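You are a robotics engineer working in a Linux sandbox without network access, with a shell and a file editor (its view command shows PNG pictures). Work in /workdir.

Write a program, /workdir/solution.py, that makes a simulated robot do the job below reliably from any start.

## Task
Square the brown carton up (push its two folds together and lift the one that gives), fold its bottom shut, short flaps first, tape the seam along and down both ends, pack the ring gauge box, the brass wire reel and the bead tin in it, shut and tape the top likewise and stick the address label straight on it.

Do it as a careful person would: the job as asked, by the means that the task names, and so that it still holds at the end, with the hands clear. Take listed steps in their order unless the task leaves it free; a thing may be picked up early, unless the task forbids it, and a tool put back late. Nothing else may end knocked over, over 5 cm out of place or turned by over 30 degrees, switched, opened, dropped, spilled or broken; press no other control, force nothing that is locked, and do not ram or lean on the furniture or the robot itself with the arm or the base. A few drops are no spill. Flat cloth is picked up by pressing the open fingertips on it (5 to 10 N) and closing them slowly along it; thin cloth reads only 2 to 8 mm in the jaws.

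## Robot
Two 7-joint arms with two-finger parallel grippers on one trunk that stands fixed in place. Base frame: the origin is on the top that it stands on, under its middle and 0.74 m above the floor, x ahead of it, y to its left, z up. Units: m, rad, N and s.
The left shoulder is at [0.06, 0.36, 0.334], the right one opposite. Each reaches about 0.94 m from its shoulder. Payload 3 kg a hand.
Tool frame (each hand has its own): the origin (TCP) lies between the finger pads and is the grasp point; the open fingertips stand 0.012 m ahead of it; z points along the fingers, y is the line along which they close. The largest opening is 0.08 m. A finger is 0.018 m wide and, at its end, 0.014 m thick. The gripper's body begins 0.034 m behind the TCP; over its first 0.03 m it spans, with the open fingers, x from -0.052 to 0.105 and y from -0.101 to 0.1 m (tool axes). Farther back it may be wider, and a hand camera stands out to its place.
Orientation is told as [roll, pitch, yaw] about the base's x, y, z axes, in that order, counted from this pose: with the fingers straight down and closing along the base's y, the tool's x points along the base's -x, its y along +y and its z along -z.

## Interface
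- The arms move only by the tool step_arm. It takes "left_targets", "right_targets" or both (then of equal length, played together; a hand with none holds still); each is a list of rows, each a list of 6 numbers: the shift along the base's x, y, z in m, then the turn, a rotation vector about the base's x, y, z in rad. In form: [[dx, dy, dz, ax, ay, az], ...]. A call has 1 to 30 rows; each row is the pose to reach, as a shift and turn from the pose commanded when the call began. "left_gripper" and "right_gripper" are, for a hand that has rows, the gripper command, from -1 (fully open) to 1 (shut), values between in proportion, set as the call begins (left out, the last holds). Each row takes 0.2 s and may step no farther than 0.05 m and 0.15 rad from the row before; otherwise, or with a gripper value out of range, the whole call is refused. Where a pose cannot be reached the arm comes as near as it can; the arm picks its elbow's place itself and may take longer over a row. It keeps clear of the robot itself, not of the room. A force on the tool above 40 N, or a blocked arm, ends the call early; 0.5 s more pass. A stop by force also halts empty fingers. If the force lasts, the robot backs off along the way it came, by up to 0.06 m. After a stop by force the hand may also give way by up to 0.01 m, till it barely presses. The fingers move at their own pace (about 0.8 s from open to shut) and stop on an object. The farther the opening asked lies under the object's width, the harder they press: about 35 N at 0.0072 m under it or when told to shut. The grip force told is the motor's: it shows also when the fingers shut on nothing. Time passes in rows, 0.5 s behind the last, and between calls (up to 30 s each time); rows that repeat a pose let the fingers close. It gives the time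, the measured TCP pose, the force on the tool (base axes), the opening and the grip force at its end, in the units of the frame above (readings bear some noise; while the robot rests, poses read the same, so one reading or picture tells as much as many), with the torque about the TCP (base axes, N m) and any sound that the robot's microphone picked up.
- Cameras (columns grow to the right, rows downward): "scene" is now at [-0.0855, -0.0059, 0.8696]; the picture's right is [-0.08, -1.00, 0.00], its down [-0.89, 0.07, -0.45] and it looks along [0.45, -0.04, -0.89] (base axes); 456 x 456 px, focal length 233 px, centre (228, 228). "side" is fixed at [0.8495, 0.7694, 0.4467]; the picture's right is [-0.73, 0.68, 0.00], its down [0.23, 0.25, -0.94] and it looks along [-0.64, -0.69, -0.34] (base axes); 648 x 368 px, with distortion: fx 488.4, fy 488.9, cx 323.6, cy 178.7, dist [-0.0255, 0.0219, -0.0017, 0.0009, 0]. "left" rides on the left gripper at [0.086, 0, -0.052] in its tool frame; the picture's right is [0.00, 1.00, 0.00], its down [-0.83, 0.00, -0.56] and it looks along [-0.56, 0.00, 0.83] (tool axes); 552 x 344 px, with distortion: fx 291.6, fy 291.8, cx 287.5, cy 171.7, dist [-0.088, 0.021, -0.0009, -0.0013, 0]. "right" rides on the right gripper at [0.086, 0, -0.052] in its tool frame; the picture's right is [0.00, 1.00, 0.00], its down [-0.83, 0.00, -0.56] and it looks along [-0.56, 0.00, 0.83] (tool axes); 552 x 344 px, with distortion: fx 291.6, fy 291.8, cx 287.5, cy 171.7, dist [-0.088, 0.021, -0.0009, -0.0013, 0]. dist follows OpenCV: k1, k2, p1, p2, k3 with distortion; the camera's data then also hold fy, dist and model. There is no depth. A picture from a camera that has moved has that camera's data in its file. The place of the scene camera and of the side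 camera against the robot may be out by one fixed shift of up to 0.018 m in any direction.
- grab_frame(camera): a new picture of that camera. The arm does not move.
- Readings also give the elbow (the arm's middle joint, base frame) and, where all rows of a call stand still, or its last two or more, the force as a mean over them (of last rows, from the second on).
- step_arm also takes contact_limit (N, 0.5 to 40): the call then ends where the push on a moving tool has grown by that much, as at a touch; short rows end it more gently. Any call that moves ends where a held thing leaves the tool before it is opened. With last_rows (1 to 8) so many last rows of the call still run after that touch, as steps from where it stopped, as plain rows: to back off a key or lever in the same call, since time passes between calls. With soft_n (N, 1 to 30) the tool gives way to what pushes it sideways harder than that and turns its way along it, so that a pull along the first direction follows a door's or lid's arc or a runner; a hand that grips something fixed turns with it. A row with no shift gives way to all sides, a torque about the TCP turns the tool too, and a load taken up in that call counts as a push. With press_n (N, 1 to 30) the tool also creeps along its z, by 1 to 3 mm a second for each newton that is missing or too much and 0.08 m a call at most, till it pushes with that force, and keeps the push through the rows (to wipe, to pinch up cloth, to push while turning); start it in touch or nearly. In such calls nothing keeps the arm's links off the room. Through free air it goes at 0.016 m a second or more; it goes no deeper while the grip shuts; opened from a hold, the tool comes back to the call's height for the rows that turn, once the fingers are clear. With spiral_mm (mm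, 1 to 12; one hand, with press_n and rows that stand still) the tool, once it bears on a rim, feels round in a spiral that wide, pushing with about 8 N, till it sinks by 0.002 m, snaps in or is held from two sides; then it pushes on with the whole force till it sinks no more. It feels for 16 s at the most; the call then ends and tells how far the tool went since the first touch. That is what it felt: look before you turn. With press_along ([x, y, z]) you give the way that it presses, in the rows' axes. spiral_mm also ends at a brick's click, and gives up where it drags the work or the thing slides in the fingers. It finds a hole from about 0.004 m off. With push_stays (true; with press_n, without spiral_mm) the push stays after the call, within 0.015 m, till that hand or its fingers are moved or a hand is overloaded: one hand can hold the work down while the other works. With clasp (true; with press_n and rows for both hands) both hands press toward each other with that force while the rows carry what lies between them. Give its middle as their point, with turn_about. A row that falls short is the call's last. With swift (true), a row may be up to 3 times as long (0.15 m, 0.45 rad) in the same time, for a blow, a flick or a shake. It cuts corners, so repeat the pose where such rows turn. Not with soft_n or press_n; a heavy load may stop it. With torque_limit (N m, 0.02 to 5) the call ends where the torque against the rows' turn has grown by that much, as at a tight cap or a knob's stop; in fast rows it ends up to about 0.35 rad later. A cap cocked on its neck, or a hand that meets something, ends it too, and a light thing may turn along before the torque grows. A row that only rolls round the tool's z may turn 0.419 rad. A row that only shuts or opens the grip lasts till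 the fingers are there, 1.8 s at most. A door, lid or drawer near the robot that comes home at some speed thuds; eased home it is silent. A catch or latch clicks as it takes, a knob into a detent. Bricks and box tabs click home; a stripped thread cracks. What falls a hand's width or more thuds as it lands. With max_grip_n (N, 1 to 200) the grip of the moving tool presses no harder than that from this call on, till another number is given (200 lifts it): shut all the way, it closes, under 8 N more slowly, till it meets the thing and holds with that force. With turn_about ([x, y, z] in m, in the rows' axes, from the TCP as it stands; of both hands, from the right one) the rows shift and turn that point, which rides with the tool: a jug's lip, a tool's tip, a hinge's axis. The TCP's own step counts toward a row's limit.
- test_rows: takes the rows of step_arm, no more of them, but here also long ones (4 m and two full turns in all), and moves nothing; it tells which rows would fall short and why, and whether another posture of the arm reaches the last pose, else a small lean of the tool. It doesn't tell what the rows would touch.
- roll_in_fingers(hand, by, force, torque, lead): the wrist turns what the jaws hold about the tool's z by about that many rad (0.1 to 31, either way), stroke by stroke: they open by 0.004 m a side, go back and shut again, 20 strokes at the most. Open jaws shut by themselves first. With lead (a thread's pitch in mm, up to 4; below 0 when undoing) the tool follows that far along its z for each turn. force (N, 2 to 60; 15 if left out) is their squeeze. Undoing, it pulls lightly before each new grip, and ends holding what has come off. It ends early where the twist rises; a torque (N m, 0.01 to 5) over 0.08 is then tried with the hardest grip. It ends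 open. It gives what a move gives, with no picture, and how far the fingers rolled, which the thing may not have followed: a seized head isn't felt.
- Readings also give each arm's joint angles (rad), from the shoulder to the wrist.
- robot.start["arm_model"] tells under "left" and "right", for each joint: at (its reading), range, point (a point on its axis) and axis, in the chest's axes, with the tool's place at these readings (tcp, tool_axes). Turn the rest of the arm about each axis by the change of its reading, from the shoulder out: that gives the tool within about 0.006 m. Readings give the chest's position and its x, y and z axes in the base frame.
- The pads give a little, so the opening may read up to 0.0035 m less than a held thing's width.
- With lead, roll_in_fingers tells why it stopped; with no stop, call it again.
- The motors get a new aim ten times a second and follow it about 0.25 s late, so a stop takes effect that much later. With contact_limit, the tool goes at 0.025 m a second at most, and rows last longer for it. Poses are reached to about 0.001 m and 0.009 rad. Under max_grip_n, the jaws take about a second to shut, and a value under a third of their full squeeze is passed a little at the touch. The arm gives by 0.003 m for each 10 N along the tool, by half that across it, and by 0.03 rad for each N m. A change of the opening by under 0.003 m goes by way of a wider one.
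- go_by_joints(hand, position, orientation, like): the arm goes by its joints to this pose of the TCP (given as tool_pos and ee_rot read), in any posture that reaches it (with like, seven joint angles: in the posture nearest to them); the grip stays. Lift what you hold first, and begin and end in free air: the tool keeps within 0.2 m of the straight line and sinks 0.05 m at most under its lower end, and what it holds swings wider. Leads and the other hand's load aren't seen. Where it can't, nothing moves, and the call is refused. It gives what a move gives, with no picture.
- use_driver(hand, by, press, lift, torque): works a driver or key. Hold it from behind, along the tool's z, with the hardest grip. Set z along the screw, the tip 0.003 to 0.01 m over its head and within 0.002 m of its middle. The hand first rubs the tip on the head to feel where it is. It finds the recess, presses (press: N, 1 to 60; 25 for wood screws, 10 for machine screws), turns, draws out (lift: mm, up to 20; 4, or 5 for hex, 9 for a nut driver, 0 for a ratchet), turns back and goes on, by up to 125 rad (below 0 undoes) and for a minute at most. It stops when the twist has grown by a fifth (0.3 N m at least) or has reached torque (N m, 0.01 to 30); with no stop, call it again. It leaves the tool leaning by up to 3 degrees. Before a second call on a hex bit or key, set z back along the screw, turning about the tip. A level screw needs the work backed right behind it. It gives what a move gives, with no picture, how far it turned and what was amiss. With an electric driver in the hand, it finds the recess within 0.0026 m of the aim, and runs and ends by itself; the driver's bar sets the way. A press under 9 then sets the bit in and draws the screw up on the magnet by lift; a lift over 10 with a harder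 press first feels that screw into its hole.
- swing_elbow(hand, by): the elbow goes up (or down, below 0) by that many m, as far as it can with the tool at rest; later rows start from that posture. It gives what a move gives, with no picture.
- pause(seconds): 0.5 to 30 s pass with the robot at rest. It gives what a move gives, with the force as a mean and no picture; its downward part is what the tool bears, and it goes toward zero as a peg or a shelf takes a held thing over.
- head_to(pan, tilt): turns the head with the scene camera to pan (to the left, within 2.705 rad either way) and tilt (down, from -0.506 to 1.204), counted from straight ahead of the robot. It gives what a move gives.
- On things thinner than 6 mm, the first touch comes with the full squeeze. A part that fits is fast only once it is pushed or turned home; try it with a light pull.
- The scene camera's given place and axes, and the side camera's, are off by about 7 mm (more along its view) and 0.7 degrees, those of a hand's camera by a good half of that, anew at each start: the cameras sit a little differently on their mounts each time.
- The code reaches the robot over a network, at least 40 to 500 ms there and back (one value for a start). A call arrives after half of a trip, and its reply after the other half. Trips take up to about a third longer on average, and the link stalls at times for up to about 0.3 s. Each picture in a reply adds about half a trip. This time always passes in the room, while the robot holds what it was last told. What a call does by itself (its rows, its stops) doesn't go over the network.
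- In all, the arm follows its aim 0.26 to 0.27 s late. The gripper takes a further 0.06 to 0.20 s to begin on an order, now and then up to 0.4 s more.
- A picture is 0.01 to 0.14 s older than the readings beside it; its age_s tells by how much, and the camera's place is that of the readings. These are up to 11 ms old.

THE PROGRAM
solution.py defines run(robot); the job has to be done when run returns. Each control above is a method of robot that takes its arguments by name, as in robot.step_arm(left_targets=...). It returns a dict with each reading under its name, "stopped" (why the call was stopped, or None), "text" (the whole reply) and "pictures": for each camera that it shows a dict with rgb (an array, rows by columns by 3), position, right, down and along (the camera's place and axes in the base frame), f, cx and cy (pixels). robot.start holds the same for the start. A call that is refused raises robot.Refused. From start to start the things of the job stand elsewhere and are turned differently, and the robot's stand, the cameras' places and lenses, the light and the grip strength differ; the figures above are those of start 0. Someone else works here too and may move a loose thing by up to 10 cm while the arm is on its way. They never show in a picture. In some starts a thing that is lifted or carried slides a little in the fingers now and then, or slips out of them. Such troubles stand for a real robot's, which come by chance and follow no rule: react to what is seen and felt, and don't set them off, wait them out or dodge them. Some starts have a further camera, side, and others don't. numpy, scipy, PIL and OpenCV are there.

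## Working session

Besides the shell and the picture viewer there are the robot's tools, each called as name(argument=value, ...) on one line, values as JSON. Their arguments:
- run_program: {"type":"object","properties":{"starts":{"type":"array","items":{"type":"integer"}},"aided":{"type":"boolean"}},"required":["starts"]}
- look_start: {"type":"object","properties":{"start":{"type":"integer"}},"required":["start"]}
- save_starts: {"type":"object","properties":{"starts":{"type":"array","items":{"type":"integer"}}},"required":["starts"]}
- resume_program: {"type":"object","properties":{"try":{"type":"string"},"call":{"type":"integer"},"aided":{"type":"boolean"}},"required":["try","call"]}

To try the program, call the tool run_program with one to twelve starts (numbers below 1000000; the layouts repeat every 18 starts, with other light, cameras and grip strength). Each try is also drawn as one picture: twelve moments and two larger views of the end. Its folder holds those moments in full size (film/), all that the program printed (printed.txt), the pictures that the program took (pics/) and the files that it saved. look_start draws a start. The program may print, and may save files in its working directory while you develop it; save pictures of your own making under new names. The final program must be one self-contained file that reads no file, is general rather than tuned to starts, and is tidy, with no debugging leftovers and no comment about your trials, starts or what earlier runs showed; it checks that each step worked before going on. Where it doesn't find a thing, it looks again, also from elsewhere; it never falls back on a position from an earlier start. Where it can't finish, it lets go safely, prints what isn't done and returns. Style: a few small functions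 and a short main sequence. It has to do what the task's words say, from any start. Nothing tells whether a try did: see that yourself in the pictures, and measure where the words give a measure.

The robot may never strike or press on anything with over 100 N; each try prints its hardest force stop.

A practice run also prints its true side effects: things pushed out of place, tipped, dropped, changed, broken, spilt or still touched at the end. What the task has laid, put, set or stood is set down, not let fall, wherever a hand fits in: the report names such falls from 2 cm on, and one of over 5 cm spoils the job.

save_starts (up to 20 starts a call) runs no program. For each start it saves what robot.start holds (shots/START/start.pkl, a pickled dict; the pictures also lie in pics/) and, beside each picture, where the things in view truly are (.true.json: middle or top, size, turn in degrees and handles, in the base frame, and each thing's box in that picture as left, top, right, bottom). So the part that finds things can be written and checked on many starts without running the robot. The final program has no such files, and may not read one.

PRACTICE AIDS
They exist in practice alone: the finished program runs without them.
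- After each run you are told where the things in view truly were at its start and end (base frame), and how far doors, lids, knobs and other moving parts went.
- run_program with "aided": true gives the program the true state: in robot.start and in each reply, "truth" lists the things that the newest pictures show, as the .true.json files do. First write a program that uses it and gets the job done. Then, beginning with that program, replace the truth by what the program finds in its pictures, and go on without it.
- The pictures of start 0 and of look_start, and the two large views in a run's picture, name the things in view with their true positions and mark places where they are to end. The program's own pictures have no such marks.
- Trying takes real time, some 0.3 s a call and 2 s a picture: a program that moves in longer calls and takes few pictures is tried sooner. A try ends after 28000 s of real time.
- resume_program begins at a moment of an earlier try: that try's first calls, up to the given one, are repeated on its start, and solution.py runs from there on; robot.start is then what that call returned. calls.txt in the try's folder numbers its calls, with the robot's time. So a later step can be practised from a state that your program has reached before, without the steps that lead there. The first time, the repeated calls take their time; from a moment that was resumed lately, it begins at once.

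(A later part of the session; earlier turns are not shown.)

```bash
cd /workdir; cat src/40_shut.py src/50_turn.py
```

```text
# ---------------------------------------------------------------- shutting and taping
# The frame of the standing carton lies on the table under its middle, with x forward and y along the seam.
# The rim is the height of the creases of the upper long flaps.

RIM_UPSIDE_DOWN, RIM_UPRIGHT = FLAP + WALL + 0.001, CARD + WALL
ROLLER = 0.012
ON_GUN = tool(0.186, -0.0255, 0, pitch=25)
ON_ROLLER = at(0, -0.0067) @ ON_GUN
GUN_UPRIGHT = ry(-90) @ rx(180)
GUN_CARRIED = tool(0.55, 0.5, 0.22, pitch=25, yaw=-20)


def look_at_carton(rig, rim, front, others):
    """Finds the standing carton, whose front flap and other upper flaps should be folded in by these angles."""
    for distance, pitch in ((0.36, 20), (0.4, 8), (0.42, 30)):
        middle = place(rig.box) + Z * (rim - 0.02)
        rig.move([viewpoint(middle, distance, roll=-30, pitch=pitch + 5)], [viewpoint(middle, distance, roll=35, pitch=pitch - 5)],
                 grip=OPEN)
        rig.views = [rig.view(hand) for hand in SIDE]
        box, score = fit(rig.views, standing_model(rim, front, others), rig.box, (0.12, 0.12, 0, 35, 8), 6000)
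        if score > FOUND:
            rig.box = at(*place(box)) @ rz(heading(box @ rz(90)) - 90)
            return rig.box
    raise Trouble('the carton does not stand as it should')


def on_flap(outward, hinge, angle, lever, turn, opening=0.0):
    """The fingertips against the outside of a flap that is folded in by that angle."""
    along, normal = Z * cos(angle) - outward * sin(angle), outward * cos(angle) + Z * sin(angle)
    return touching(hinge + lever * along + CARD * normal, normal, turn, opening)


def fold_short_flaps(rig, box, rim):
    """Bends both short flaps in at once, past level, since they spring back."""
    def path(side):
        hinge, turn = np.array([-0.017, side * LONG / 2, rim - CARD]), tool(roll=-38 * side, pitch=23)
        arc = [on_flap(side * Y, hinge, angle, 0.035, turn) for angle in (*range(0, 126, 5), *[125] * 8, *range(115, 54, -15))]
        way = [at(0.08, 0.04 * side, 0.06) @ arc[0], at(0.06, 0.03 * side) @ arc[0], at(y=0.02 * side) @ arc[0], *arc, at(0.02, 0.02 * side, 0.06) @ arc[-1], at(0.08, 0.03 * side, 0.09) @ arc[-1]]
        return [box @ pose for pose in way]
    rig.move(path(1), path(-1), grip=0)


def fold_long_flaps(rig, box, rim, splay):
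    """Folds the long flaps down on the short ones; the right hand stays on the seam and holds both."""
    def front(angle):
        pitch = np.interp(angle, [-70, 0], [70, 32])
        rolled = 0.009 * np.clip(6 * cos(angle + pitch), -1, 1)
        return box @ on_flap(X, np.array([WIDE / 2, 0.055, rim]), angle, 0.055 + rolled, tool(pitch=pitch, yaw=180), 0.05)

    def back(angle):
        crosswise = tool(roll=10, pitch=np.interp(angle, [25, 86], [12, 0]), yaw=90)
        return box @ on_flap(-X, np.array([-WIDE / 2, -0.082, rim]), angle, 0.06, crosswise, 0.016)

    hold = box @ tool(-0.033, 0, rim + 0.008, pitch=-6)
    start = front(-splay - 14)
    rig.move([at(0.1, 0.12, 0.1) @ rig.pose('left'), at(0.06, 0, 0.08) @ start],
             [raised(rig.pose('right'), 0.03), raised(hold, 0.1)], grip={'left': 0.05, 'right': OPEN})
    rig.posture('left', at(0.06, 0, 0.08) @ start, [-0.7, 0.5, 1.2, 1.9, -0.2, 1.8, -2.6])
    rig.move([at(0.06) @ start, start], [raised(hold, 0.04), hold], step=0.012)
    rig.go('left', *[front(angle) for angle in np.arange(45, -splay - 14, -4)[::-1]])
    rig.go('right', raised(hold, 0.04), box @ tool(-0.035, -0.07, rim + 0.1, pitch=-6), step=0.025)
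    rig.go('right', raised(back(-22), 0.05), grip=0.016)
    rig.posture('right', raised(back(-22), 0.05), [0.7, -0.35, 0.7, 2.6, 0.6, 0.8, -0.4])
    rig.go('left', *[front(angle) for angle in range(48, 89, 4)])
    rig.go('left', *[None] * 8, press_n=22, press_along=[0, 0, -1], push_stays=True)
    seam = box @ touching((0, -0.082, rim + CARD + 0.002), Z, tool(roll=10, yaw=90))
    rig.go('right', *[back(angle) for angle in range(-22, 87, 4)], seam, step=0.01)
    rig.go('right', *[None] * 8, press_n=20, press_along=[0, 0, -1], push_stays=True)
    rig.go('left', at(0.03, 0.03, 0.08) @ rig.pose('left'))


def fetch_gun(rig):
    rig.go('left', tool(0.5, 0.4, 0.36, pitch=20, yaw=-90), grip=OPEN)
    rig.park('left')
    grip = look_at(rig, 'left', 'tape gun', 0.38) @ ON_GUN
    rig.go('left', at(0.08, 0, 0.12) @ grip, backed(grip, 0.04))
    rig.go('left', grip, step=0.015)
    require(0.012 < rig.grip('left', 0) < 0.03, 'the tape gun is not in the fingers')
    rig.go('left', at(0.01, 0, 0.02) @ grip, at(0.1, 0, 0.1) @ grip, GUN_CARRIED)
    rig.posture('left', GUN_CARRIED, [-1.2, 0.55, 1.1, 2.0, -0.5, 1.4, -0.3])


def return_gun(rig):
    grip = rig.things['tape gun'] @ ON_GUN
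    rig.go('left', tool(0.5, 0.45, 0.33, pitch=25, yaw=-170), GUN_CARRIED)
    rig.posture('left', GUN_CARRIED, [0, 0.3, -0.3, 1.9, 0, 1.4, -0.8])
    rig.go('left', at(0.1, 0, 0.1) @ grip, at(0.01, 0, 0.025) @ grip, raised(grip, 0.01))
    rig.go('left', raised(grip, -0.005), step=0.002, contact_limit=4)
    rig.grip('left', OPEN)
    rig.go('left', backed(grip, 0.05), at(0.1, 0, 0.16) @ grip)


def tape_seam(rig, box, rim):
    """Rolls the gun up the left end, along the seam and down the right end, and cuts the tape there."""
    top = rim + 0.002
    level = top + ROLLER

    def gun(y, z, lean):
        return box @ at(0, y, z) @ rx(lean) @ GUN_UPRIGHT @ ON_ROLLER

    def roller():
        return place(inv(box) @ rig.aim('left') @ inv(ON_ROLLER))[1:]

    def roll(points, toward, force=8, **options):
        along = box[:3, :3] @ toward
        rig.go('left', *[gun(*point) for point in points], step=0.005, swing=2.5, press_n=force, press_along=along.tolist(), **options)
        return roller()

    def line(start, end):
        return np.linspace(start, end, 12)

    rig.go('left', tool(0.5, 0.45, 0.33, pitch=25, yaw=-170), gun(0.2, top + 0.02, -10), gun(0.17, top - 0.06, -36), gun(0.14, top - 0.06, -36))
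    require(not rig.go('left', gun(0.105, top - 0.06, -36), step=0.002, contact_limit=3), 'the roller does not meet the carton')
    y, z = roller()
    near, far = y - ROLLER + 0.002, y - ROLLER - LONG - 2 * CARD
    roll([(y, z, -36)] * 5 + [(y, top - 0.002, -36)], -Y)
    rig.go('left', *[gun(near + 0.013 * cos(a), top + 0.015 * sin(a), -36) for a in range(10, 111, 20)], step=0.004)
    y, z = roll([(near - 0.005, level + 0.002, -36)] * 6, -Z)
    roll(line((y, z, -36), (0.045, z, -15)), -Z, 10, push_stays=True)
    hold_back_flap(rig, box, top)
    y, z = roller()
    y, z = roll(line((y, z, -15), (-0.03, z, 20)), -Z)
    roll(line((y, z, 20), (far + 0.003, z, 55)), -Z)
    rig.go('left', *[gun(far - 0.015 * sin(a), top + 0.013 * cos(a), 55) for a in range(10, 111, 20)], step=0.004)
    y, z = roller()
    y, z = roll([(y, z, 55)] * 6 + [(y, top - 0.066, 55)], Y)
    roll(line((y, z, 55), (y, z, 25)), Y)
    rig.go('left', gun(-0.16, z, 25), step=0.01)
    rig.go('left', gun(-0.17, top + 0.05, 25), at(0.12) @ gun(-0.1, top + 0.06, 10), at(0.1) @ gun(0.2, top + 0.04, 0))


def hold_back_flap(rig, box, top):
    """Takes the right hand off the seam, out of the gun's way, and holds the carton down by its back flap."""
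    hold = box @ touching((-0.066, -0.032, top + 0.005), Z, tool(pitch=-26))
    rig.go('right', at(0, -0.02, 0.04) @ rig.pose('right'), box @ tool(-0.02, -0.1, top + 0.06), grip=OPEN)
    rig.posture('right', box @ tool(-0.02, -0.1, top + 0.06), [0.1, -0.5, 1.3, 2.5, 0.6, 0.9, 0.9])
    rig.go('right', box @ tool(-0.06, -0.07, top + 0.055, pitch=-14), raised(hold, 0.025), hold)
    rig.go('right', *[None] * 10, press_n=20, press_along=[0, 0, -1], push_stays=True)


def shut_and_tape(rig, rim, splay):
    box = look_at_carton(rig, rim, -1.12 * splay, 0)
    fold_short_flaps(rig, box, rim)
    fold_long_flaps(rig, box, rim, splay)
    fetch_gun(rig)
    tape_seam(rig, box, rim)
    rig.go('right', raised(rig.pose('right'), 0.04), box @ tool(0.05, -0.04, rim + 0.12), box @ tool(0.2, -0.25, rim + 0.15))
    return_gun(rig)
    rig.park('left', 'right')


def shut_bottom(rig):
    shut_and_tape(rig, RIM_UPSIDE_DOWN, 0)


def shut_top(rig):
    shut_and_tape(rig, RIM_UPRIGHT, 68)


# ---------------------------------------------------------------- turning over

def lay_down(rig, box):
    """Clasps the upside-down carton by its ends and lays it on its back wall; gives its frame as it lies."""
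    def hands(frame, half_span):
        return [frame @ at(0.058, side * half_span, 0.126) @ ry(110) @ tool(roll=-20 * side, yaw=-90 * side) for side in (1, -1)]

    def move(frames, half_span, **options):
        return rig.move(*zip(*[hands(frame, half_span) for frame in frames]), **options)

    lying = rig.spot @ at(rig.lying_x, 0, WIDE / 2 + CARD) @ ry(-90) @ at(z=-0.126)
    ahead = box @ at(0.1, 0, 0.04)
    move([box @ at(0.12, 0, 0.14)], 0.17, grip=0.04)
    rig.posture('left', hands(ahead, 0.15)[0], [-0.5, 1.3, 0.7, 1.6, 0.2, 2.3, -0.7])
    rig.posture('right', hands(ahead, 0.15)[1], [0.5, 1.3, 0.0, 1.2, 1.1, 2.5, -0.8])
    move([box @ at(0.06), box], 0.135, step=0.02)
    move([box], 0.126)
    rig.move([None] * 8, [None], clasp=True, press_n=10)
    half_span = np.linalg.norm(place(rig.aim('left')) - place(rig.aim('right'))) / 2
    turning = [rig.spot @ at(rig.lying_x + 0.03, 0, 0.15) @ ry(-angle) @ at(z=-0.126) for angle in (10, 30, 50, 70, 90)]
    move([raised(box, 0.02), *turning, raised(lying, 0.009)], half_span, clasp=True, press_n=10, step=0.02, swing=5)
    move([raised(lying, 0.001)], half_span, step=0.002)
    move([lying], 0.14)
    move([at(0.08, 0, 0.11) @ lying], 0.16)
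    return lying


def raise_up(rig, lying):
    """Takes the lying carton by its upper long flap and stands it on its bottom; the right hand keeps its hold."""
    grip = lying @ at(WIDE / 2 + CARD / 2, -0.05, 0.006) @ ry(90) @ rz(-10) @ tool(pitch=90, yaw=90)
    rig.go('right', raised(backed(grip, 0.05), 0.08), grip=0.03)
    rig.posture('right', raised(backed(grip, 0.05), 0.04), [0.5, 1.0, 0.1, 1.2, 0.9, 2.1, -0.85])
    rig.go('right', backed(grip, 0.04), grip, step=0.015)
    require(rig.grip('right', 0) > 0.0003, 'the upper flap is not in the fingers')
    upright = rig.spot @ at(z=RIM_UPSIDE_DOWN + CARD) @ ry(180)
    stand_up(rig, lying, upright, lambda turned: np.interp(turned, [0, 25, 60, 90], [0.18, 0.255, 0.255, 0.2]))


def splay_front_flap(rig, box):
    """Bends the front flap far out, so that a hand fits into the carton."""
    def inside(angle):
        pitch = np.interp(angle, [-120, -60, 0], [35, 10, 5])
        along, normal = Z * cos(angle) - X * sin(angle), -X * cos(angle) - Z * sin(angle)
        return box @ touching(np.array([WIDE / 2, 0.045, RIM_UPRIGHT]) + 0.058 * along, normal, tool(pitch=pitch, yaw=180), 0.04)

    rig.go('right', *[None] * 8, press_n=15, press_along=[0, 0, -1], push_stays=True)
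    rig.go('left', at(0.08, 0.08, 0.12) @ inside(10), raised(inside(10), 0.05), grip=0.04)
    rig.go('left', *[inside(angle) for angle in range(10, -129, -6)], step=0.012)
    rig.call('pause', seconds=8)
    rig.go('left', *[inside(angle) for angle in range(-120, -49, 10)], at(0.04, 0.04, 0.1) @ inside(-50))


def turn_over(rig):
    box = look_at_carton(rig, RIM_UPSIDE_DOWN, 90, 90)
    rig.park('left', 'right')
    rig.lying_x = min(0.27, rig.edge - 0.062) - rig.spot[0, 3]
    lying = lay_down(rig, box)
    rig.park('left')
    raise_up(rig, lying)
    rig.box = rig.spot
    splay_front_flap(rig, rig.box)
    rig.grip('right', 0.03)
    rig.go('right', backed(rig.pose('right'), 0.06))
    rig.park('left', 'right')
```

```bash
cd /workdir; cat src/60_pack.py src/70_label.py src/90_main.py; cat dev/mk.py dev/aid.py dev/L.sh
```

```text
# ---------------------------------------------------------------- packing
# The hand fits only into the carton's middle, so the box goes on the floor there and the round things on the box.

PLACES = {'ring gauge box': (0.033, 0.047, 19), 'bead tin': (0.046, 0.059, 20), 'brass wire reel': (-0.007, 0.057, 7)}


def clearance(pose, opening, obstacles):
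    """How near the hand comes to boxes, each given by its frame and its size."""
    fingers = [(x, side * (opening / 2 + y), z) for x in (-0.009, 0.009) for side in (1, -1)
               for y, z in ((0, 0.012), (0.014, 0.012), (0.025, -0.01))]
    body = [(x, y, z) for x in (-0.025, 0.025) for y in np.linspace(-0.1, 0.1, 5) for z in (-0.034, -0.1)]
    points = np.c_[fingers + body + [(-0.053, 0, -0.046), (0.096, 0, -0.045), (0.11, 0, -0.066)], np.ones(35)]
    return min(np.linalg.norm(np.maximum(np.abs(points @ (inv(frame) @ pose).T)[:, :3] - np.divide(size, 2), 0), axis=1).min()
               for frame, size in obstacles)


def elbow_room(hand, pose):
    """The distance of the arm's wrist from its shoulder; the arm cannot fold to less than 0.22."""
    away = place(backed(pose, 0.207)) - SHOULDER[hand]
    level = away * [1, 1, 0] - pose[:3, 2] * (away[:2] @ pose[:2, 2])
    return np.linalg.norm(away - 0.088 * level / np.linalg.norm(level))


def grip_on(rig, name):
    """The best way to take a thing: clear of its neighbours, within reach, and leaned as it will be set down."""
    item, (length, width, height) = rig.things[name], ITEMS[name]
    obstacles = [(rig.things[other], ITEMS[other]) for other in ITEMS if other != name and other in rig.things]
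    obstacles += [(rig.box, (WIDE + 0.01, LONG + 0.01, 0.37)), (rig.things['address label'], (0.13, 0.11, 0.01))]
    turns = range(-90, 150, 15) if length == width else [(heading(item) + 90) % 180 - 90 + half for half in (0, 180)]
    grips = [(at(*place(item)[:2], 0.004 + height) @ rz(turn) @ tool((width - length) * 0.3, pitch=pitch), turn, pitch)
             for turn in turns for pitch in (8, 14, 20, 26, 32, 38)]

    def merit(choice):
        pose, turn, pitch = choice
        room = min(clearance(way, width + 0.016, obstacles) for way in (pose, backed(pose, 0.05)))
        return min(room, 0.012) + 0.3 * min(elbow_room('right', pose), 0.27) - abs(pitch - PLACES[name][2]) / 5e3 - abs(turn - 60) / 5e4
    return max(grips, key=merit)[0]


def see_items(rig, wanted):
    """Finds the things that are still to be packed, on the tray or near it."""
    tray = place(rig.things['tray'] if 'tray' in rig.things else search(rig, 'right', 'tray'))
    rig.go('right', over(tray, 0.4, 'right'), grip=OPEN)
    view = rig.view('right')
    for name in set(ITEMS) - rig.packed:
        rig.things[name] = at(*tray[:2], MODELS[name][1])
        if not glance(rig, view, name, 0.18):
            del rig.things[name]
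    if wanted not in rig.things:
        look_at(rig, 'right', wanted, 0.35)


def pick(rig, name):
    width = ITEMS[name][1]
    for _ in range(5):
        see_items(rig, name)
        grip = grip_on(rig, name)
        rig.go('right', at(0.04, 0, 0.12) @ backed(grip, 0.08), backed(grip, 0.08))
        before = rig.things[name]
        if not glance(rig, rig.view('right'), name, 0.02) or apart(before, rig.things[name])[0] > 0.015:
            continue
        grip = grip_on(rig, name)
        rig.go('right', backed(grip, 0.04), grip=width + 0.016)
        if rig.go('right', grip, step=0.004, contact_limit=5) and abs(rig.grip('right', 0) - width) < 0.006:
            rig.go('right', backed(grip, 0.04), at(0.05, 0, 0.17) @ backed(grip, 0.04))
            return
        rig.grip('right', width + 0.02)
        rig.go('right', backed(rig.pose('right'), 0.08))
    raise Trouble(f'the {name} is not in the fingers')


def stow(rig, name):
    """Lowers the held thing into the carton; the hand just fits between its ends."""
    x, z, pitch = PLACES[name]

    def inside(height):
        return rig.box @ at(x, -0.003, height) @ rx(-3) @ rz(180) @ tool(pitch=pitch)

    rig.go('right', inside(0.24), inside(0.17))
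    require(rig.go('right', inside(z + 0.02), step=0.005, contact_limit=6), 'the hand does not go into the carton')
    rig.go('right', inside(z), step=0.002, contact_limit=3)
    rig.grip('right', ITEMS[name][1] + 0.014)
    rig.go('right', inside(0.17), inside(0.24), step=0.02)
    del rig.things[name]
    rig.packed.add(name)


def pack(rig):
    rig.packed = set()
    look_at_carton(rig, RIM_UPRIGHT, -76, 0)
    rig.park('left')
    for name in ITEMS:
        pick(rig, name)
        stow(rig, name)
    rig.park('left', 'right')


# ---------------------------------------------------------------- the label
# Its frame lies in its middle, with x toward the end that stands out of the feeder.

def on_label(label, x, z):
    """The right hand, pinching the label's end."""
    return label @ tool(x, 0, z, pitch=50, yaw=90) @ ry(35)


def take_label(rig):
    label = look_at(rig, 'right', 'address label', 0.3)
    rig.go('right', on_label(label, 0.15, 0.11), on_label(label, 0.09, 0.014), grip=0.04)
    rig.go('right', on_label(label, 0.049, 0.014), step=0.008)
    rig.grip('right', 0)
    rig.go('right', on_label(label, 0.055, 0.03), on_label(label, 0.075, 0.06), step=0.004)
    rig.go('right', on_label(label, 0.12, 0.16), step=0.02)


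def stick_label(rig):
    top = RIM_UPRIGHT
    box = look_at_carton(rig, RIM_UPRIGHT, 90, 90)
    goal = box @ at(-0.033, -0.02, top) @ rz(-90)
    view = viewpoint(place(goal), 0.3, roll=-40, pitch=25)
    rig.go('left', view, grip=0)
    take_label(rig)
    rig.go('right', on_label(goal, 0.05, 0.16), on_label(goal, 0.016, 0.1), step=0.02, swing=5)
    rig.go('right', on_label(goal, 0.016, 0.087), on_label(goal, 0.032, 0.065), step=0.004)
    rig.go('right', on_label(goal, 0.042, 0.045), step=0.004)

    def press(x, z):
        return goal @ touching((x, 0, z), Z, tool(pitch=-12, roll=-28))
    rig.go('left', press(-0.045, 0.08), press(-0.045, 0.01))
    for x in (-0.045,):
        rig.go('left', press(x, 0.008), press(x, 0.003))
        rig.go('left', *[None] * 8, press_n=10, press_along=[0, 0, -1], push_stays=True)
    rig.grip('right', 0.01)
    rig.go('right', on_label(goal, 0.075, 0.04), step=0.003)
    rig.go('right', viewpoint(place(goal), 0.33, roll=50, pitch=15))
    last = -0.045
    for x in (-0.025, -0.005, 0.015, 0.032, 0.048):
        rig.go('left', press(last, 0.012), press(x, 0.012), press(x, 0.003))
        rig.go('left', *[None] * 8, press_n=10, press_along=[0, 0, -1])
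        last = x
    rig.go('left', press(last, 0.05), view)
    rig.park('left', 'right')


STEPS = [survey, square_up, shut_bottom, turn_over, pack, shut_top, stick_label]
"""mk.py [first last memrun memphase] -> solution.py with dev hook ; mk.py final -> plain"""
import sys,glob,pickle
a=sys.argv[1:]; src=''.join(open(f).read() for f in sorted(glob.glob('/workdir/src/*.py')))
if a[:1]!=['final']:
    until=max([int(x[1:]) for x in a if x[0]=='@'],default=0); a=[x for x in a if x[0]!='@']
    fake=tuple(x for x in a if x.startswith('see_')); a=[None if x=='-' else x for x in a if x not in fake]+[None]*4; mem=None
    if a[2]:
        d=glob.glob(f'/workdir/runs/{a[2]}_*')[0]; mem=f'{d}/mem_{a[3] or a[0]}.pkl'; print('resume',d.split('/')[-1],until or pickle.load(open(mem,'rb'))['n'])
    src+=f"\nimport sys; sys.path.insert(0,'/workdir/dev'); import aid\nrun=aid.wrap(globals(),{a[0]!r},{a[1]!r},{mem!r},{fake!r},{until})\n"
open('/workdir/solution.py','w').write(src); compile(src,'s','exec')
"""dev hook: logging, phases, truth"""
import numpy as np, pickle, json, traceback, cv2, os, time
np.set_printoptions(precision=4, suppress=True, linewidth=200)
class Spy:
    def __init__(s, robot, n0): s.r = robot; s.n = n0; s.start = robot.start; s.Refused = robot.Refused; s.truth = {}; s.tag = ''; s.last = robot.start; s.until = 0
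    def __getattr__(s, name):
        def f(**k):
            try:
                if s.n < s.until:
                    n, nm, r = s.tape.pop(0); assert nm == name and n == s.n, f'replay mismatch at {s.n}: {nm} vs {name}'
                    if isinstance(r, str): raise s.Refused(r)
                else: r = getattr(s.r, name)(**k)
            except Exception as e:
                pickle.dump((s.n, name, str(e)), open('tape.pkl', 'ab')); open('log.txt', 'a').write(f'REFUSED {name} {e}\n'); raise
            pickle.dump((s.n, name, r), open('tape.pkl', 'ab'))
            s.n += 1
            if name == 'grab_frame':
                c = k['camera']; s.truth.update({t['name']: t for t in r.get('truth', [])})
                pickle.dump({'pic': r['pictures'][c], 'truth': r.get('truth'), 'state': {a: b for a, b in s.last.items() if a not in ('pictures', 'truth', 'arm_model')}}, open(f'p{s.n:03d}_{s.tag}_{c}.pkl', 'wb'))
                open('log.txt', 'a').write(f'[{s.n}] pic {c}\n')
            elif 'left_tool_pos' in r:
                s.last = r
                hs = [h for h in ('left', 'right') if h + '_targets' in k or k.get('hand') == h] or ['left', 'right']
                ex = ' '.join(l.replace('hand out of reach, approached as far as the arm can','OOR')[:200] for l in r['text'].split('\n') if not l.startswith(('hardest press', 'left_', 'right_', 'time', 'chest', 'head pan', 'left joints allow', 'right joints allow', 'stops so far', 'stopped', 'truth')))
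                why = (r['stopped'] or '').split(';')[0].replace('the force on the tool ', '').replace(' (the readings are from after the stop)', '')[:90]
                for h in hs:
                    g = lambda key, n: np.round(r[h + key], n).tolist()
                    open('log.txt', 'a').write(f"[{s.n}] {name[:2]}{len(k.get(h+'_targets',[]))} {h[0].upper()} p={g('_tool_pos',4)} F={g('_contact_force',1)} T={g('_torque',1)} o={r[h+'_opening']} q={g('_joint angles',1)} {why} {ex}\n".replace(', ', ' '))
            return r
        return f
def truth(rig, cams=('scene', 'left', 'right')):
    rig.robot.truth = {}
    for c in cams:
        if c in ('left', 'right', 'scene') or rig.has_side: rig.robot.grab_frame(camera=c)
    return rig.robot.truth
def brief(T):
    s = ' '.join(f"{n[13:].replace(' flap','').replace('bottom','b').replace('top','t').replace(' wall','W').replace(' ','')}={t['now']:.0f}" for n, t in sorted(T.items()) if 'now' in t)
    c = T.get('brown carton'); i = T.get('brown carton inside')
    s += ''.join(f" {n.split()[-1]}{T[n]['centre']}/{T[n]['yaw']:.0f}/{T[n]['tilt']}".replace(', ', ',') for n in ('ring gauge box', 'bead tin', 'brass wire reel', 'address label') if n in T and T[n]['centre'][1] > -0.03)
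    s += ''.join(f" tin/{T[n]['yaw']:.0f}" for n in ('bead tin',) if n in T)
    return f"{s} {c and (c['centre'], c['yaw'], c['tilt'])} {i and (i['top'], i['yaw'])}"
def peek(rig, tag='', cams=('scene', 'side')):
    T = truth(rig, cams); m = f'   [{rig.robot.n}] {tag} {brief(T)}'; print(m); open('log.txt', 'a').write(m + '\n'); return T
def load_tape(path):
    f = open(path, 'rb'); out = []
    while True:
        try: out.append(pickle.load(f))
        except EOFError: return out
def wrap(G, first=None, last=None, mem=None, fake=(), until=0):
    def note(m, show=True):
        open('log.txt', 'a').write(m + '\n')
        if show: print(m)
    fit0 = G['fit']
    def fit(views, model, guess, reach, *a):
        P, sc = fit0(views, model, guess, reach, *a); import sys; fr = sys._getframe(1)
        note(f"   fit {fr.f_code.co_name} {fr.f_locals.get('name', '')} {P[:3, 3].round(4).tolist()} yaw {G['heading'](P @ G['rz'](90)) - 90:.1f} shear {np.degrees(P[:3, 0] @ P[:3, 1]):.1f} score {sc:.2f}", False)
        return P, sc
    G['fit'] = fit
    def after(name, cams):
        f = G[name]
        def g(rig, *a, **k):
            note(f'-- {name}', False); r = f(rig, *a, **k)
            if cams and rig.aided:
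                T = truth(rig, cams); note(f'   [{rig.robot.n}] {name} {brief(T)}', False)
            return r
        g.__name__ = name; G[name] = g
    for n in ('drag_to_edge', 'squeeze', 'open_fully', 'stand_up', 'look_at_carton', 'fold_short_flaps', 'fold_long_flaps', 'fetch_gun', 'tape_seam', 'lay_down', 'splay_front_flap', 'stow', 'take_label'):
        if n in G: after(n, ('scene',))
    for n in ('pick', 'return_gun', 'raise_up', 'hold_back_flap'):
        if n in G: after(n, ())
    def run(robot):
        m = pickle.load(open(mem, 'rb')) if mem else {'n': 0, 'vars': {}}
        spy = Spy(robot, m['n']); rig = G['Rig'](spy); rig.has_side = 'side' in robot.start.get('pictures', {}); rig.__dict__.update(m['vars']); rig.aided = 'truth' in robot.start
        if until:
            spy.until = until; spy.tape = [t for t in load_tape(os.path.dirname(mem) + '/tape.pkl') if t[0] >= m['n']]; rig.state = spy.last = m['state']
        rig.has_side = m['vars'].get('has_side', rig.has_side)
        steps = G['STEPS']; names = [f.__name__ for f in steps]
        try:
            for f in steps[names.index(first) if first else 0: names.index(last) + 1 if last else None]:
                pickle.dump({'n': spy.n, 'state': rig.state, 'vars': {k: v for k, v in rig.__dict__.items() if k not in ('robot', 'state', 'views')}}, open(f'mem_{f.__name__}.pkl', 'wb'))
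                spy.tag = f.__name__; print(f'{f.__name__}@{spy.n}', end=' '); open('log.txt', 'a').write(f'== {f.__name__}\n'); f(rig)
            pickle.dump({'n': spy.n, 'state': rig.state, 'vars': {k: v for k, v in rig.__dict__.items() if k not in ('robot', 'state', 'views')}}, open('mem_end.pkl', 'wb')); print('== end at call', spy.n)
        except Exception as e:
            print(f'FAILED at call {spy.n}:', repr(e)[:300], ' <- '.join(f'{f.name}:{f.lineno}' for f in traceback.extract_tb(e.__traceback__)[::-1][:5]))
        if last != 'collect': peek(rig, 'final')
    return run
L () 
{ 
    awk -v a=$2 -v b=$3 '{ if (match($0,/^ *\[[0-9]+\]/)) {n=substr($0,RSTART,RLENGTH); gsub(/[^0-9]/,"",n)}; if (n+0>=a && n+0<=b && $0 !~ /\] pic/) print}' $1/log.txt | cut -c1-${4:-210}
}
```

```bash
cd /workdir/runs; ls | tail -12; . ../dev/L.sh; L 042_start65 45 85 230
```

```text
041_start47
041_start48
041_start49
041_start52
042_start54
042_start55
042_start56
042_start60
042_start63
042_start65
042_start66
042_start67
[45] st14 L p=[0.4807 0.3607 0.3302] F=[0.2 0.1 -0.2] T=[-0.0 -0.0 0.0] o=0.0797 q=[0.0 -0.4 -0.0 2.5 -0.0 1.0 0.0]  
[45] st14 R p=[0.4804 -0.3591 0.3297] F=[0.1 -0.1 0.3] T=[0.0 0.0 0.0] o=0.0796 q=[0.4 -0.4 -0.4 2.5 -0.2 1.1 0.2]  
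[46] go0 R p=[0.4803 -0.3605 0.33] F=[-0.3 -0.5 0.3] T=[-0.0 0.0 0.0] o=0.0796 q=[-0.1 -0.4 0.1 2.5 0.0 1.0 -0.0]  
== shut_bottom
-- look_at_carton
[47] st11 L p=[0.4355 0.2475 0.3531] F=[1.0 -0.2 0.1] T=[-0.0 0.0 0.0] o=0.0797 q=[0.1 0.2 -0.0 1.9 0.4 2.1 -0.2]  
[47] st11 R p=[0.3947 -0.0067 0.3608] F=[1.6 0.8 0.3] T=[0.0 0.0 -0.0] o=0.0796 q=[0.3 0.1 0.3 2.0 0.7 1.7 0.1]  
   fit look_at_carton  [0.2832, 0.1339, 0.0] yaw -12.1 shear -1.0 score 0.57
   [50] look_at_carton backb=0 backW=91 frontb=0 frontt=0 leftb=1 leftt=0 leftW=89 rightb=0 rightt=0 rightW=89 tin/148 ([0.359, 0.118, 0.127], 78.0, 90) ([0.284, 0.134, 0.171], 78.0)
-- fold_short_flaps
[51] st30 L p=[0.2791 0.2058 0.2011] F=[0.3 5.6 4.4] T=[0.1 -0.0 0.0] o=0.0001 q=[0.2 -0.4 0.1 2.9 0.7 1.2 -0.6]  
[51] st30 R p=[0.2495 0.0696 0.2017] F=[-0.3 -4.2 5.1] T=[-0.1 0.0 -0.0] o=0.0003 q=[0.5 -0.1 0.6 2.6 1.5 0.6 -0.2]  
[52] st25 L p=[0.3645 0.2343 0.3001] F=[-0.7 0.3 0.0] T=[0.1 -0.0 -0.0] o=0.0001 q=[0.1 -0.3 -0.0 2.5 0.5 1.5 -0.5]  
[52] st25 R p=[0.3168 0.0101 0.3006] F=[-0.2 0.2 -0.5] T=[-0.0 -0.0 0.0] o=0.0003 q=[0.4 -0.4 0.4 2.6 1.1 0.9 0.1]  
   [53] fold_short_flaps backb=0 backW=92 frontb=0 frontt=0 leftb=61 leftt=0 leftW=88 rightb=63 rightt=0 rightW=88 tin/148 ([0.357, 0.114, 0.127], 78.0, 90) ([0.282, 0.13, 0.171], 78.0)
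-- fold_long_flaps
[54] st30 L p=[0.4623 0.1903 0.3326] F=[0.2 0.5 -0.4] T=[0.0 0.0 -0.0] o=0.0496 q=[0.3 0.1 0.0 1.9 0.2 1.8 -2.6]  
[54] st30 R p=[0.2603 0.1224 0.2912] F=[0.5 -0.4 -0.4] T=[-0.0 0.0 0.0] o=0.0797 q=[0.1 -0.1 1.0 2.3 0.2 0.8 1.3]  
[55] st4 L p=[0.4607 0.1646 0.3215] F=[0.9 0.3 0.0] T=[-0.0 0.0 0.0] o=0.0496 q=[0.3 0.1 0.1 1.9 0.1 1.8 -3.0]  
[55] st4 R p=[0.2505 0.1404 0.2852] F=[0.8 -0.3 -0.2] T=[0.0 -0.0 0.0] o=0.0797 q=[0.1 0.0 1.1 2.2 -0.2 0.9 1.5]  
[56] go0 L p=[0.4608 0.1648 0.3215] F=[0.0 0.8 0.1] T=[0.0 0.0 0.0] o=0.0496 q=[-0.8 0.4 1.3 1.9 -0.1 1.8 -2.7]  
[57] st13 L p=[0.4015 0.1653 0.2415] F=[0.3 0.2 -0.1] T=[0.0 0.0 0.0] o=0.0496 q=[-0.9 0.4 1.4 2.2 -0.1 1.5 -2.7]  
[57] st13 R p=[0.2508 0.1413 0.1859] F=[0.8 -1.0 3.4] T=[0.0 0.0 0.0] o=0.0793 q=[0.2 0.3 1.0 2.2 -0.5 0.8 1.8]  
[58] st15 L p=[0.3421 0.1771 0.2335] F=[3.1 0.5 7.0] T=[-0.2 0.1 0.1] o=0.0494 q=[-1.4 0.4 2.0 2.5 -0.2 1.4 -2.6]  
[59] st6 R p=[0.2352 0.0717 0.2765] F=[-0.5 0.5 -0.2] T=[0.0 0.0 -0.0] o=0.0796 q=[0.2 -0.3 1.0 2.4 0.2 0.9 1.2]  
[60] st15 R p=[0.1462 0.0737 0.2974] F=[0.2 1.0 -0.7] T=[0.0 0.0 0.0] o=0.0158 q=[0.8 -0.4 0.6 2.6 0.6 0.8 -0.5]  
[61] go0 R p=[0.1479 0.0724 0.297] F=[-0.2 0.5 0.2] T=[0.0 0.0 0.0] o=0.0158 q=[0.7 -0.4 0.6 2.6 0.6 0.9 -0.5]  
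[62] st11 L p=[0.3242 0.1808 0.2034] F=[3.4 -0.4 18.0] T=[-0.5 0.4 0.0] o=0.0498 q=[-1.4 0.4 1.9 2.6 -0.2 1.3 -2.6]  
[63] st8 L p=[0.3251 0.1812 0.2006] F=[1.3 0.5 22.0] T=[-0.5 0.1 0.0] o=0.0497 q=[-1.4 0.4 1.9 2.6 -0.2 1.2 -2.6]  
[64] st30 R p=[0.2269 0.0687 0.2129] F=[-2.6 -0.4 3.2] T=[-0.0 0.0 -0.0] o=0.016 q=[0.5 -0.2 0.7 2.6 0.4 0.5 -0.5]  
[65] st7 R p=[0.2686 0.0601 0.1961] F=[0.4 0.0 0.9] T=[-0.0 0.0 0.0] o=0.0159 q=[0.5 -0.1 0.7 2.6 0.2 0.4 -0.4]  
[66] st8 R p=[0.2686 0.0605 0.1906] F=[-3.2 -6.3 19.1] T=[-0.2 0.2 -0.0] o=0.0159 q=[0.5 -0.1 0.7 2.6 0.2 0.4 -0.4]  
[67] st3 L p=[0.3521 0.2135 0.2716] F=[0.4 -0.7 -0.2] T=[0.0 0.0 -0.0] o=0.0498 q=[-1.6 0.6 2.1 2.5 -0.2 1.5 -2.6]  
   [68] fold_long_flaps backb=54 backt=8 backW=92 frontb=90 frontt=-11 leftb=90 leftt=0 leftW=88 rightb=90 rightW=88 tin/148 ([0.331, 0.12, 0.125], 81.0, 90) ([0.255, 0.131, 0.17], 81.0)
-- fetch_gun
[69] st16 L p=[0.5005 0.3991 0.3607] F=[-0.6 -0.2 -0.9] T=[0.0 0.0 -0.0] o=0.0799 q=[-2.1 0.3 2.1 2.1 -0.2 1.5 -1.5]  
[70] st15 L p=[0.48 0.3597 0.329] F=[0.2 0.2 -0.7] T=[0.0 0.0 0.0] o=0.0799 q=[-2.3 0.5 2.4 2.5 -0.4 1.1 0.3]  
[71] go0 L p=[0.4797 0.3597 0.3297] F=[0.4 -1.3 -0.5] T=[-0.0 0.0 0.0] o=0.0799 q=[-0.1 -0.4 0.1 2.5 0.0 1.0 -0.0]  
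[72] st8 L p=[0.2916 0.6148 0.2921] F=[0.2 0.3 0.3] T=[0.0 0.0 0.0] o=0.0799 q=[-0.3 -0.1 -0.3 2.3 -0.4 1.7 -0.6]  
   fit glance tape gun [0.0369, 0.6399, 0.029] yaw -9.4 shear -0.0 score 0.82
[74] st8 L p=[0.2338 0.5831 0.0653] F=[-1.4 -0.5 0.3] T=[0.0 0.0 -0.0] o=0.0799 q=[-0.4 0.1 -0.4 2.9 -0.7 0.6 -0.3]  
[75] st3 L p=[0.2161 0.5839 0.0286] F=[-0.4 -0.4 0.4] T=[0.0 0.0 0.0] o=0.0799 q=[-0.4 0.2 -0.4 2.9 -0.8 0.4 -0.3]  
[76] st5 L p=[0.2162 0.5838 0.0287] F=[-0.2 0.4 0.5] T=[0.2 0.3 -0.1] o=0.022 q=[-0.4 0.2 -0.4 2.9 -0.8 0.4 -0.3]  
[77] st12 L p=[0.5481 0.4998 0.2195] F=[0.9 0.3 -3.7] T=[0.0 -0.3 -0.0] o=0.022 q=[-0.2 0.3 -0.1 2.0 -0.1 1.3 -0.6]  
[78] go0 L p=[0.55 0.4995 0.2205] F=[0.2 0.6 -4.7] T=[0.0 -0.3 0.0] o=0.022 q=[-1.2 0.5 1.0 2.0 -0.4 1.4 -0.3]  
   [79] fetch_gun backb=54 backW=92 frontb=90 frontt=-11 leftb=90 leftt=0 leftW=88 rightb=90 rightW=88 tin/148 ([0.331, 0.121, 0.125], 81.0, 90) ([0.255, 0.132, 0.17], 81.0)
-- tape_seam
[80] st24 L p=[0.4513 0.4326 0.3427] F=[-0.8 0.3 -4.0] T=[-0.1 0.2 0.0] o=0.022 q=[-1.6 0.8 1.8 2.0 -0.6 2.0 -2.6]  
[81] st13 L p=[0.3406 0.4028 0.2488] F=[0.0 -0.1 -3.4] T=[0.1 -0.0 -0.0] o=0.022 q=[-1.5 1.2 1.5 2.2 -0.4 2.2 -2.9]  
[82] st18 L p=[0.3351 0.3817 0.2495] F=[-0.3 1.5 -4.4] T=[0.3 -0.1 0.0] o=0.022 q=[-1.5 1.2 1.5 2.2 -0.4 2.2 -2.9] stopped in row 15 (left hand): changed by as much as was asked 
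[83] st17 L p=[0.3348 0.3742 0.3078] F=[1.8 6.2 -3.6] T=[1.0 -0.2 0.1] o=0.0221 q=[-1.5 1.1 1.6 2.2 -0.3 2.2 -2.8]  
[84] st13 L p=[0.3323 0.3655 0.324] F=[0.2 0.2 -4.9] T=[0.1 -0.0 0.0] o=0.0219 q=[-1.5 1.1 1.7 2.2 -0.2 2.2 -2.8]  
[85] st6 L p=[0.3329 0.3657 0.319] F=[0.4 0.8 1.6] T=[-0.5 0.0 -0.0] o=0.0219 q=[-1.5 1.1 1.7 2.2 -0.2 2.2 -2.8]  
```

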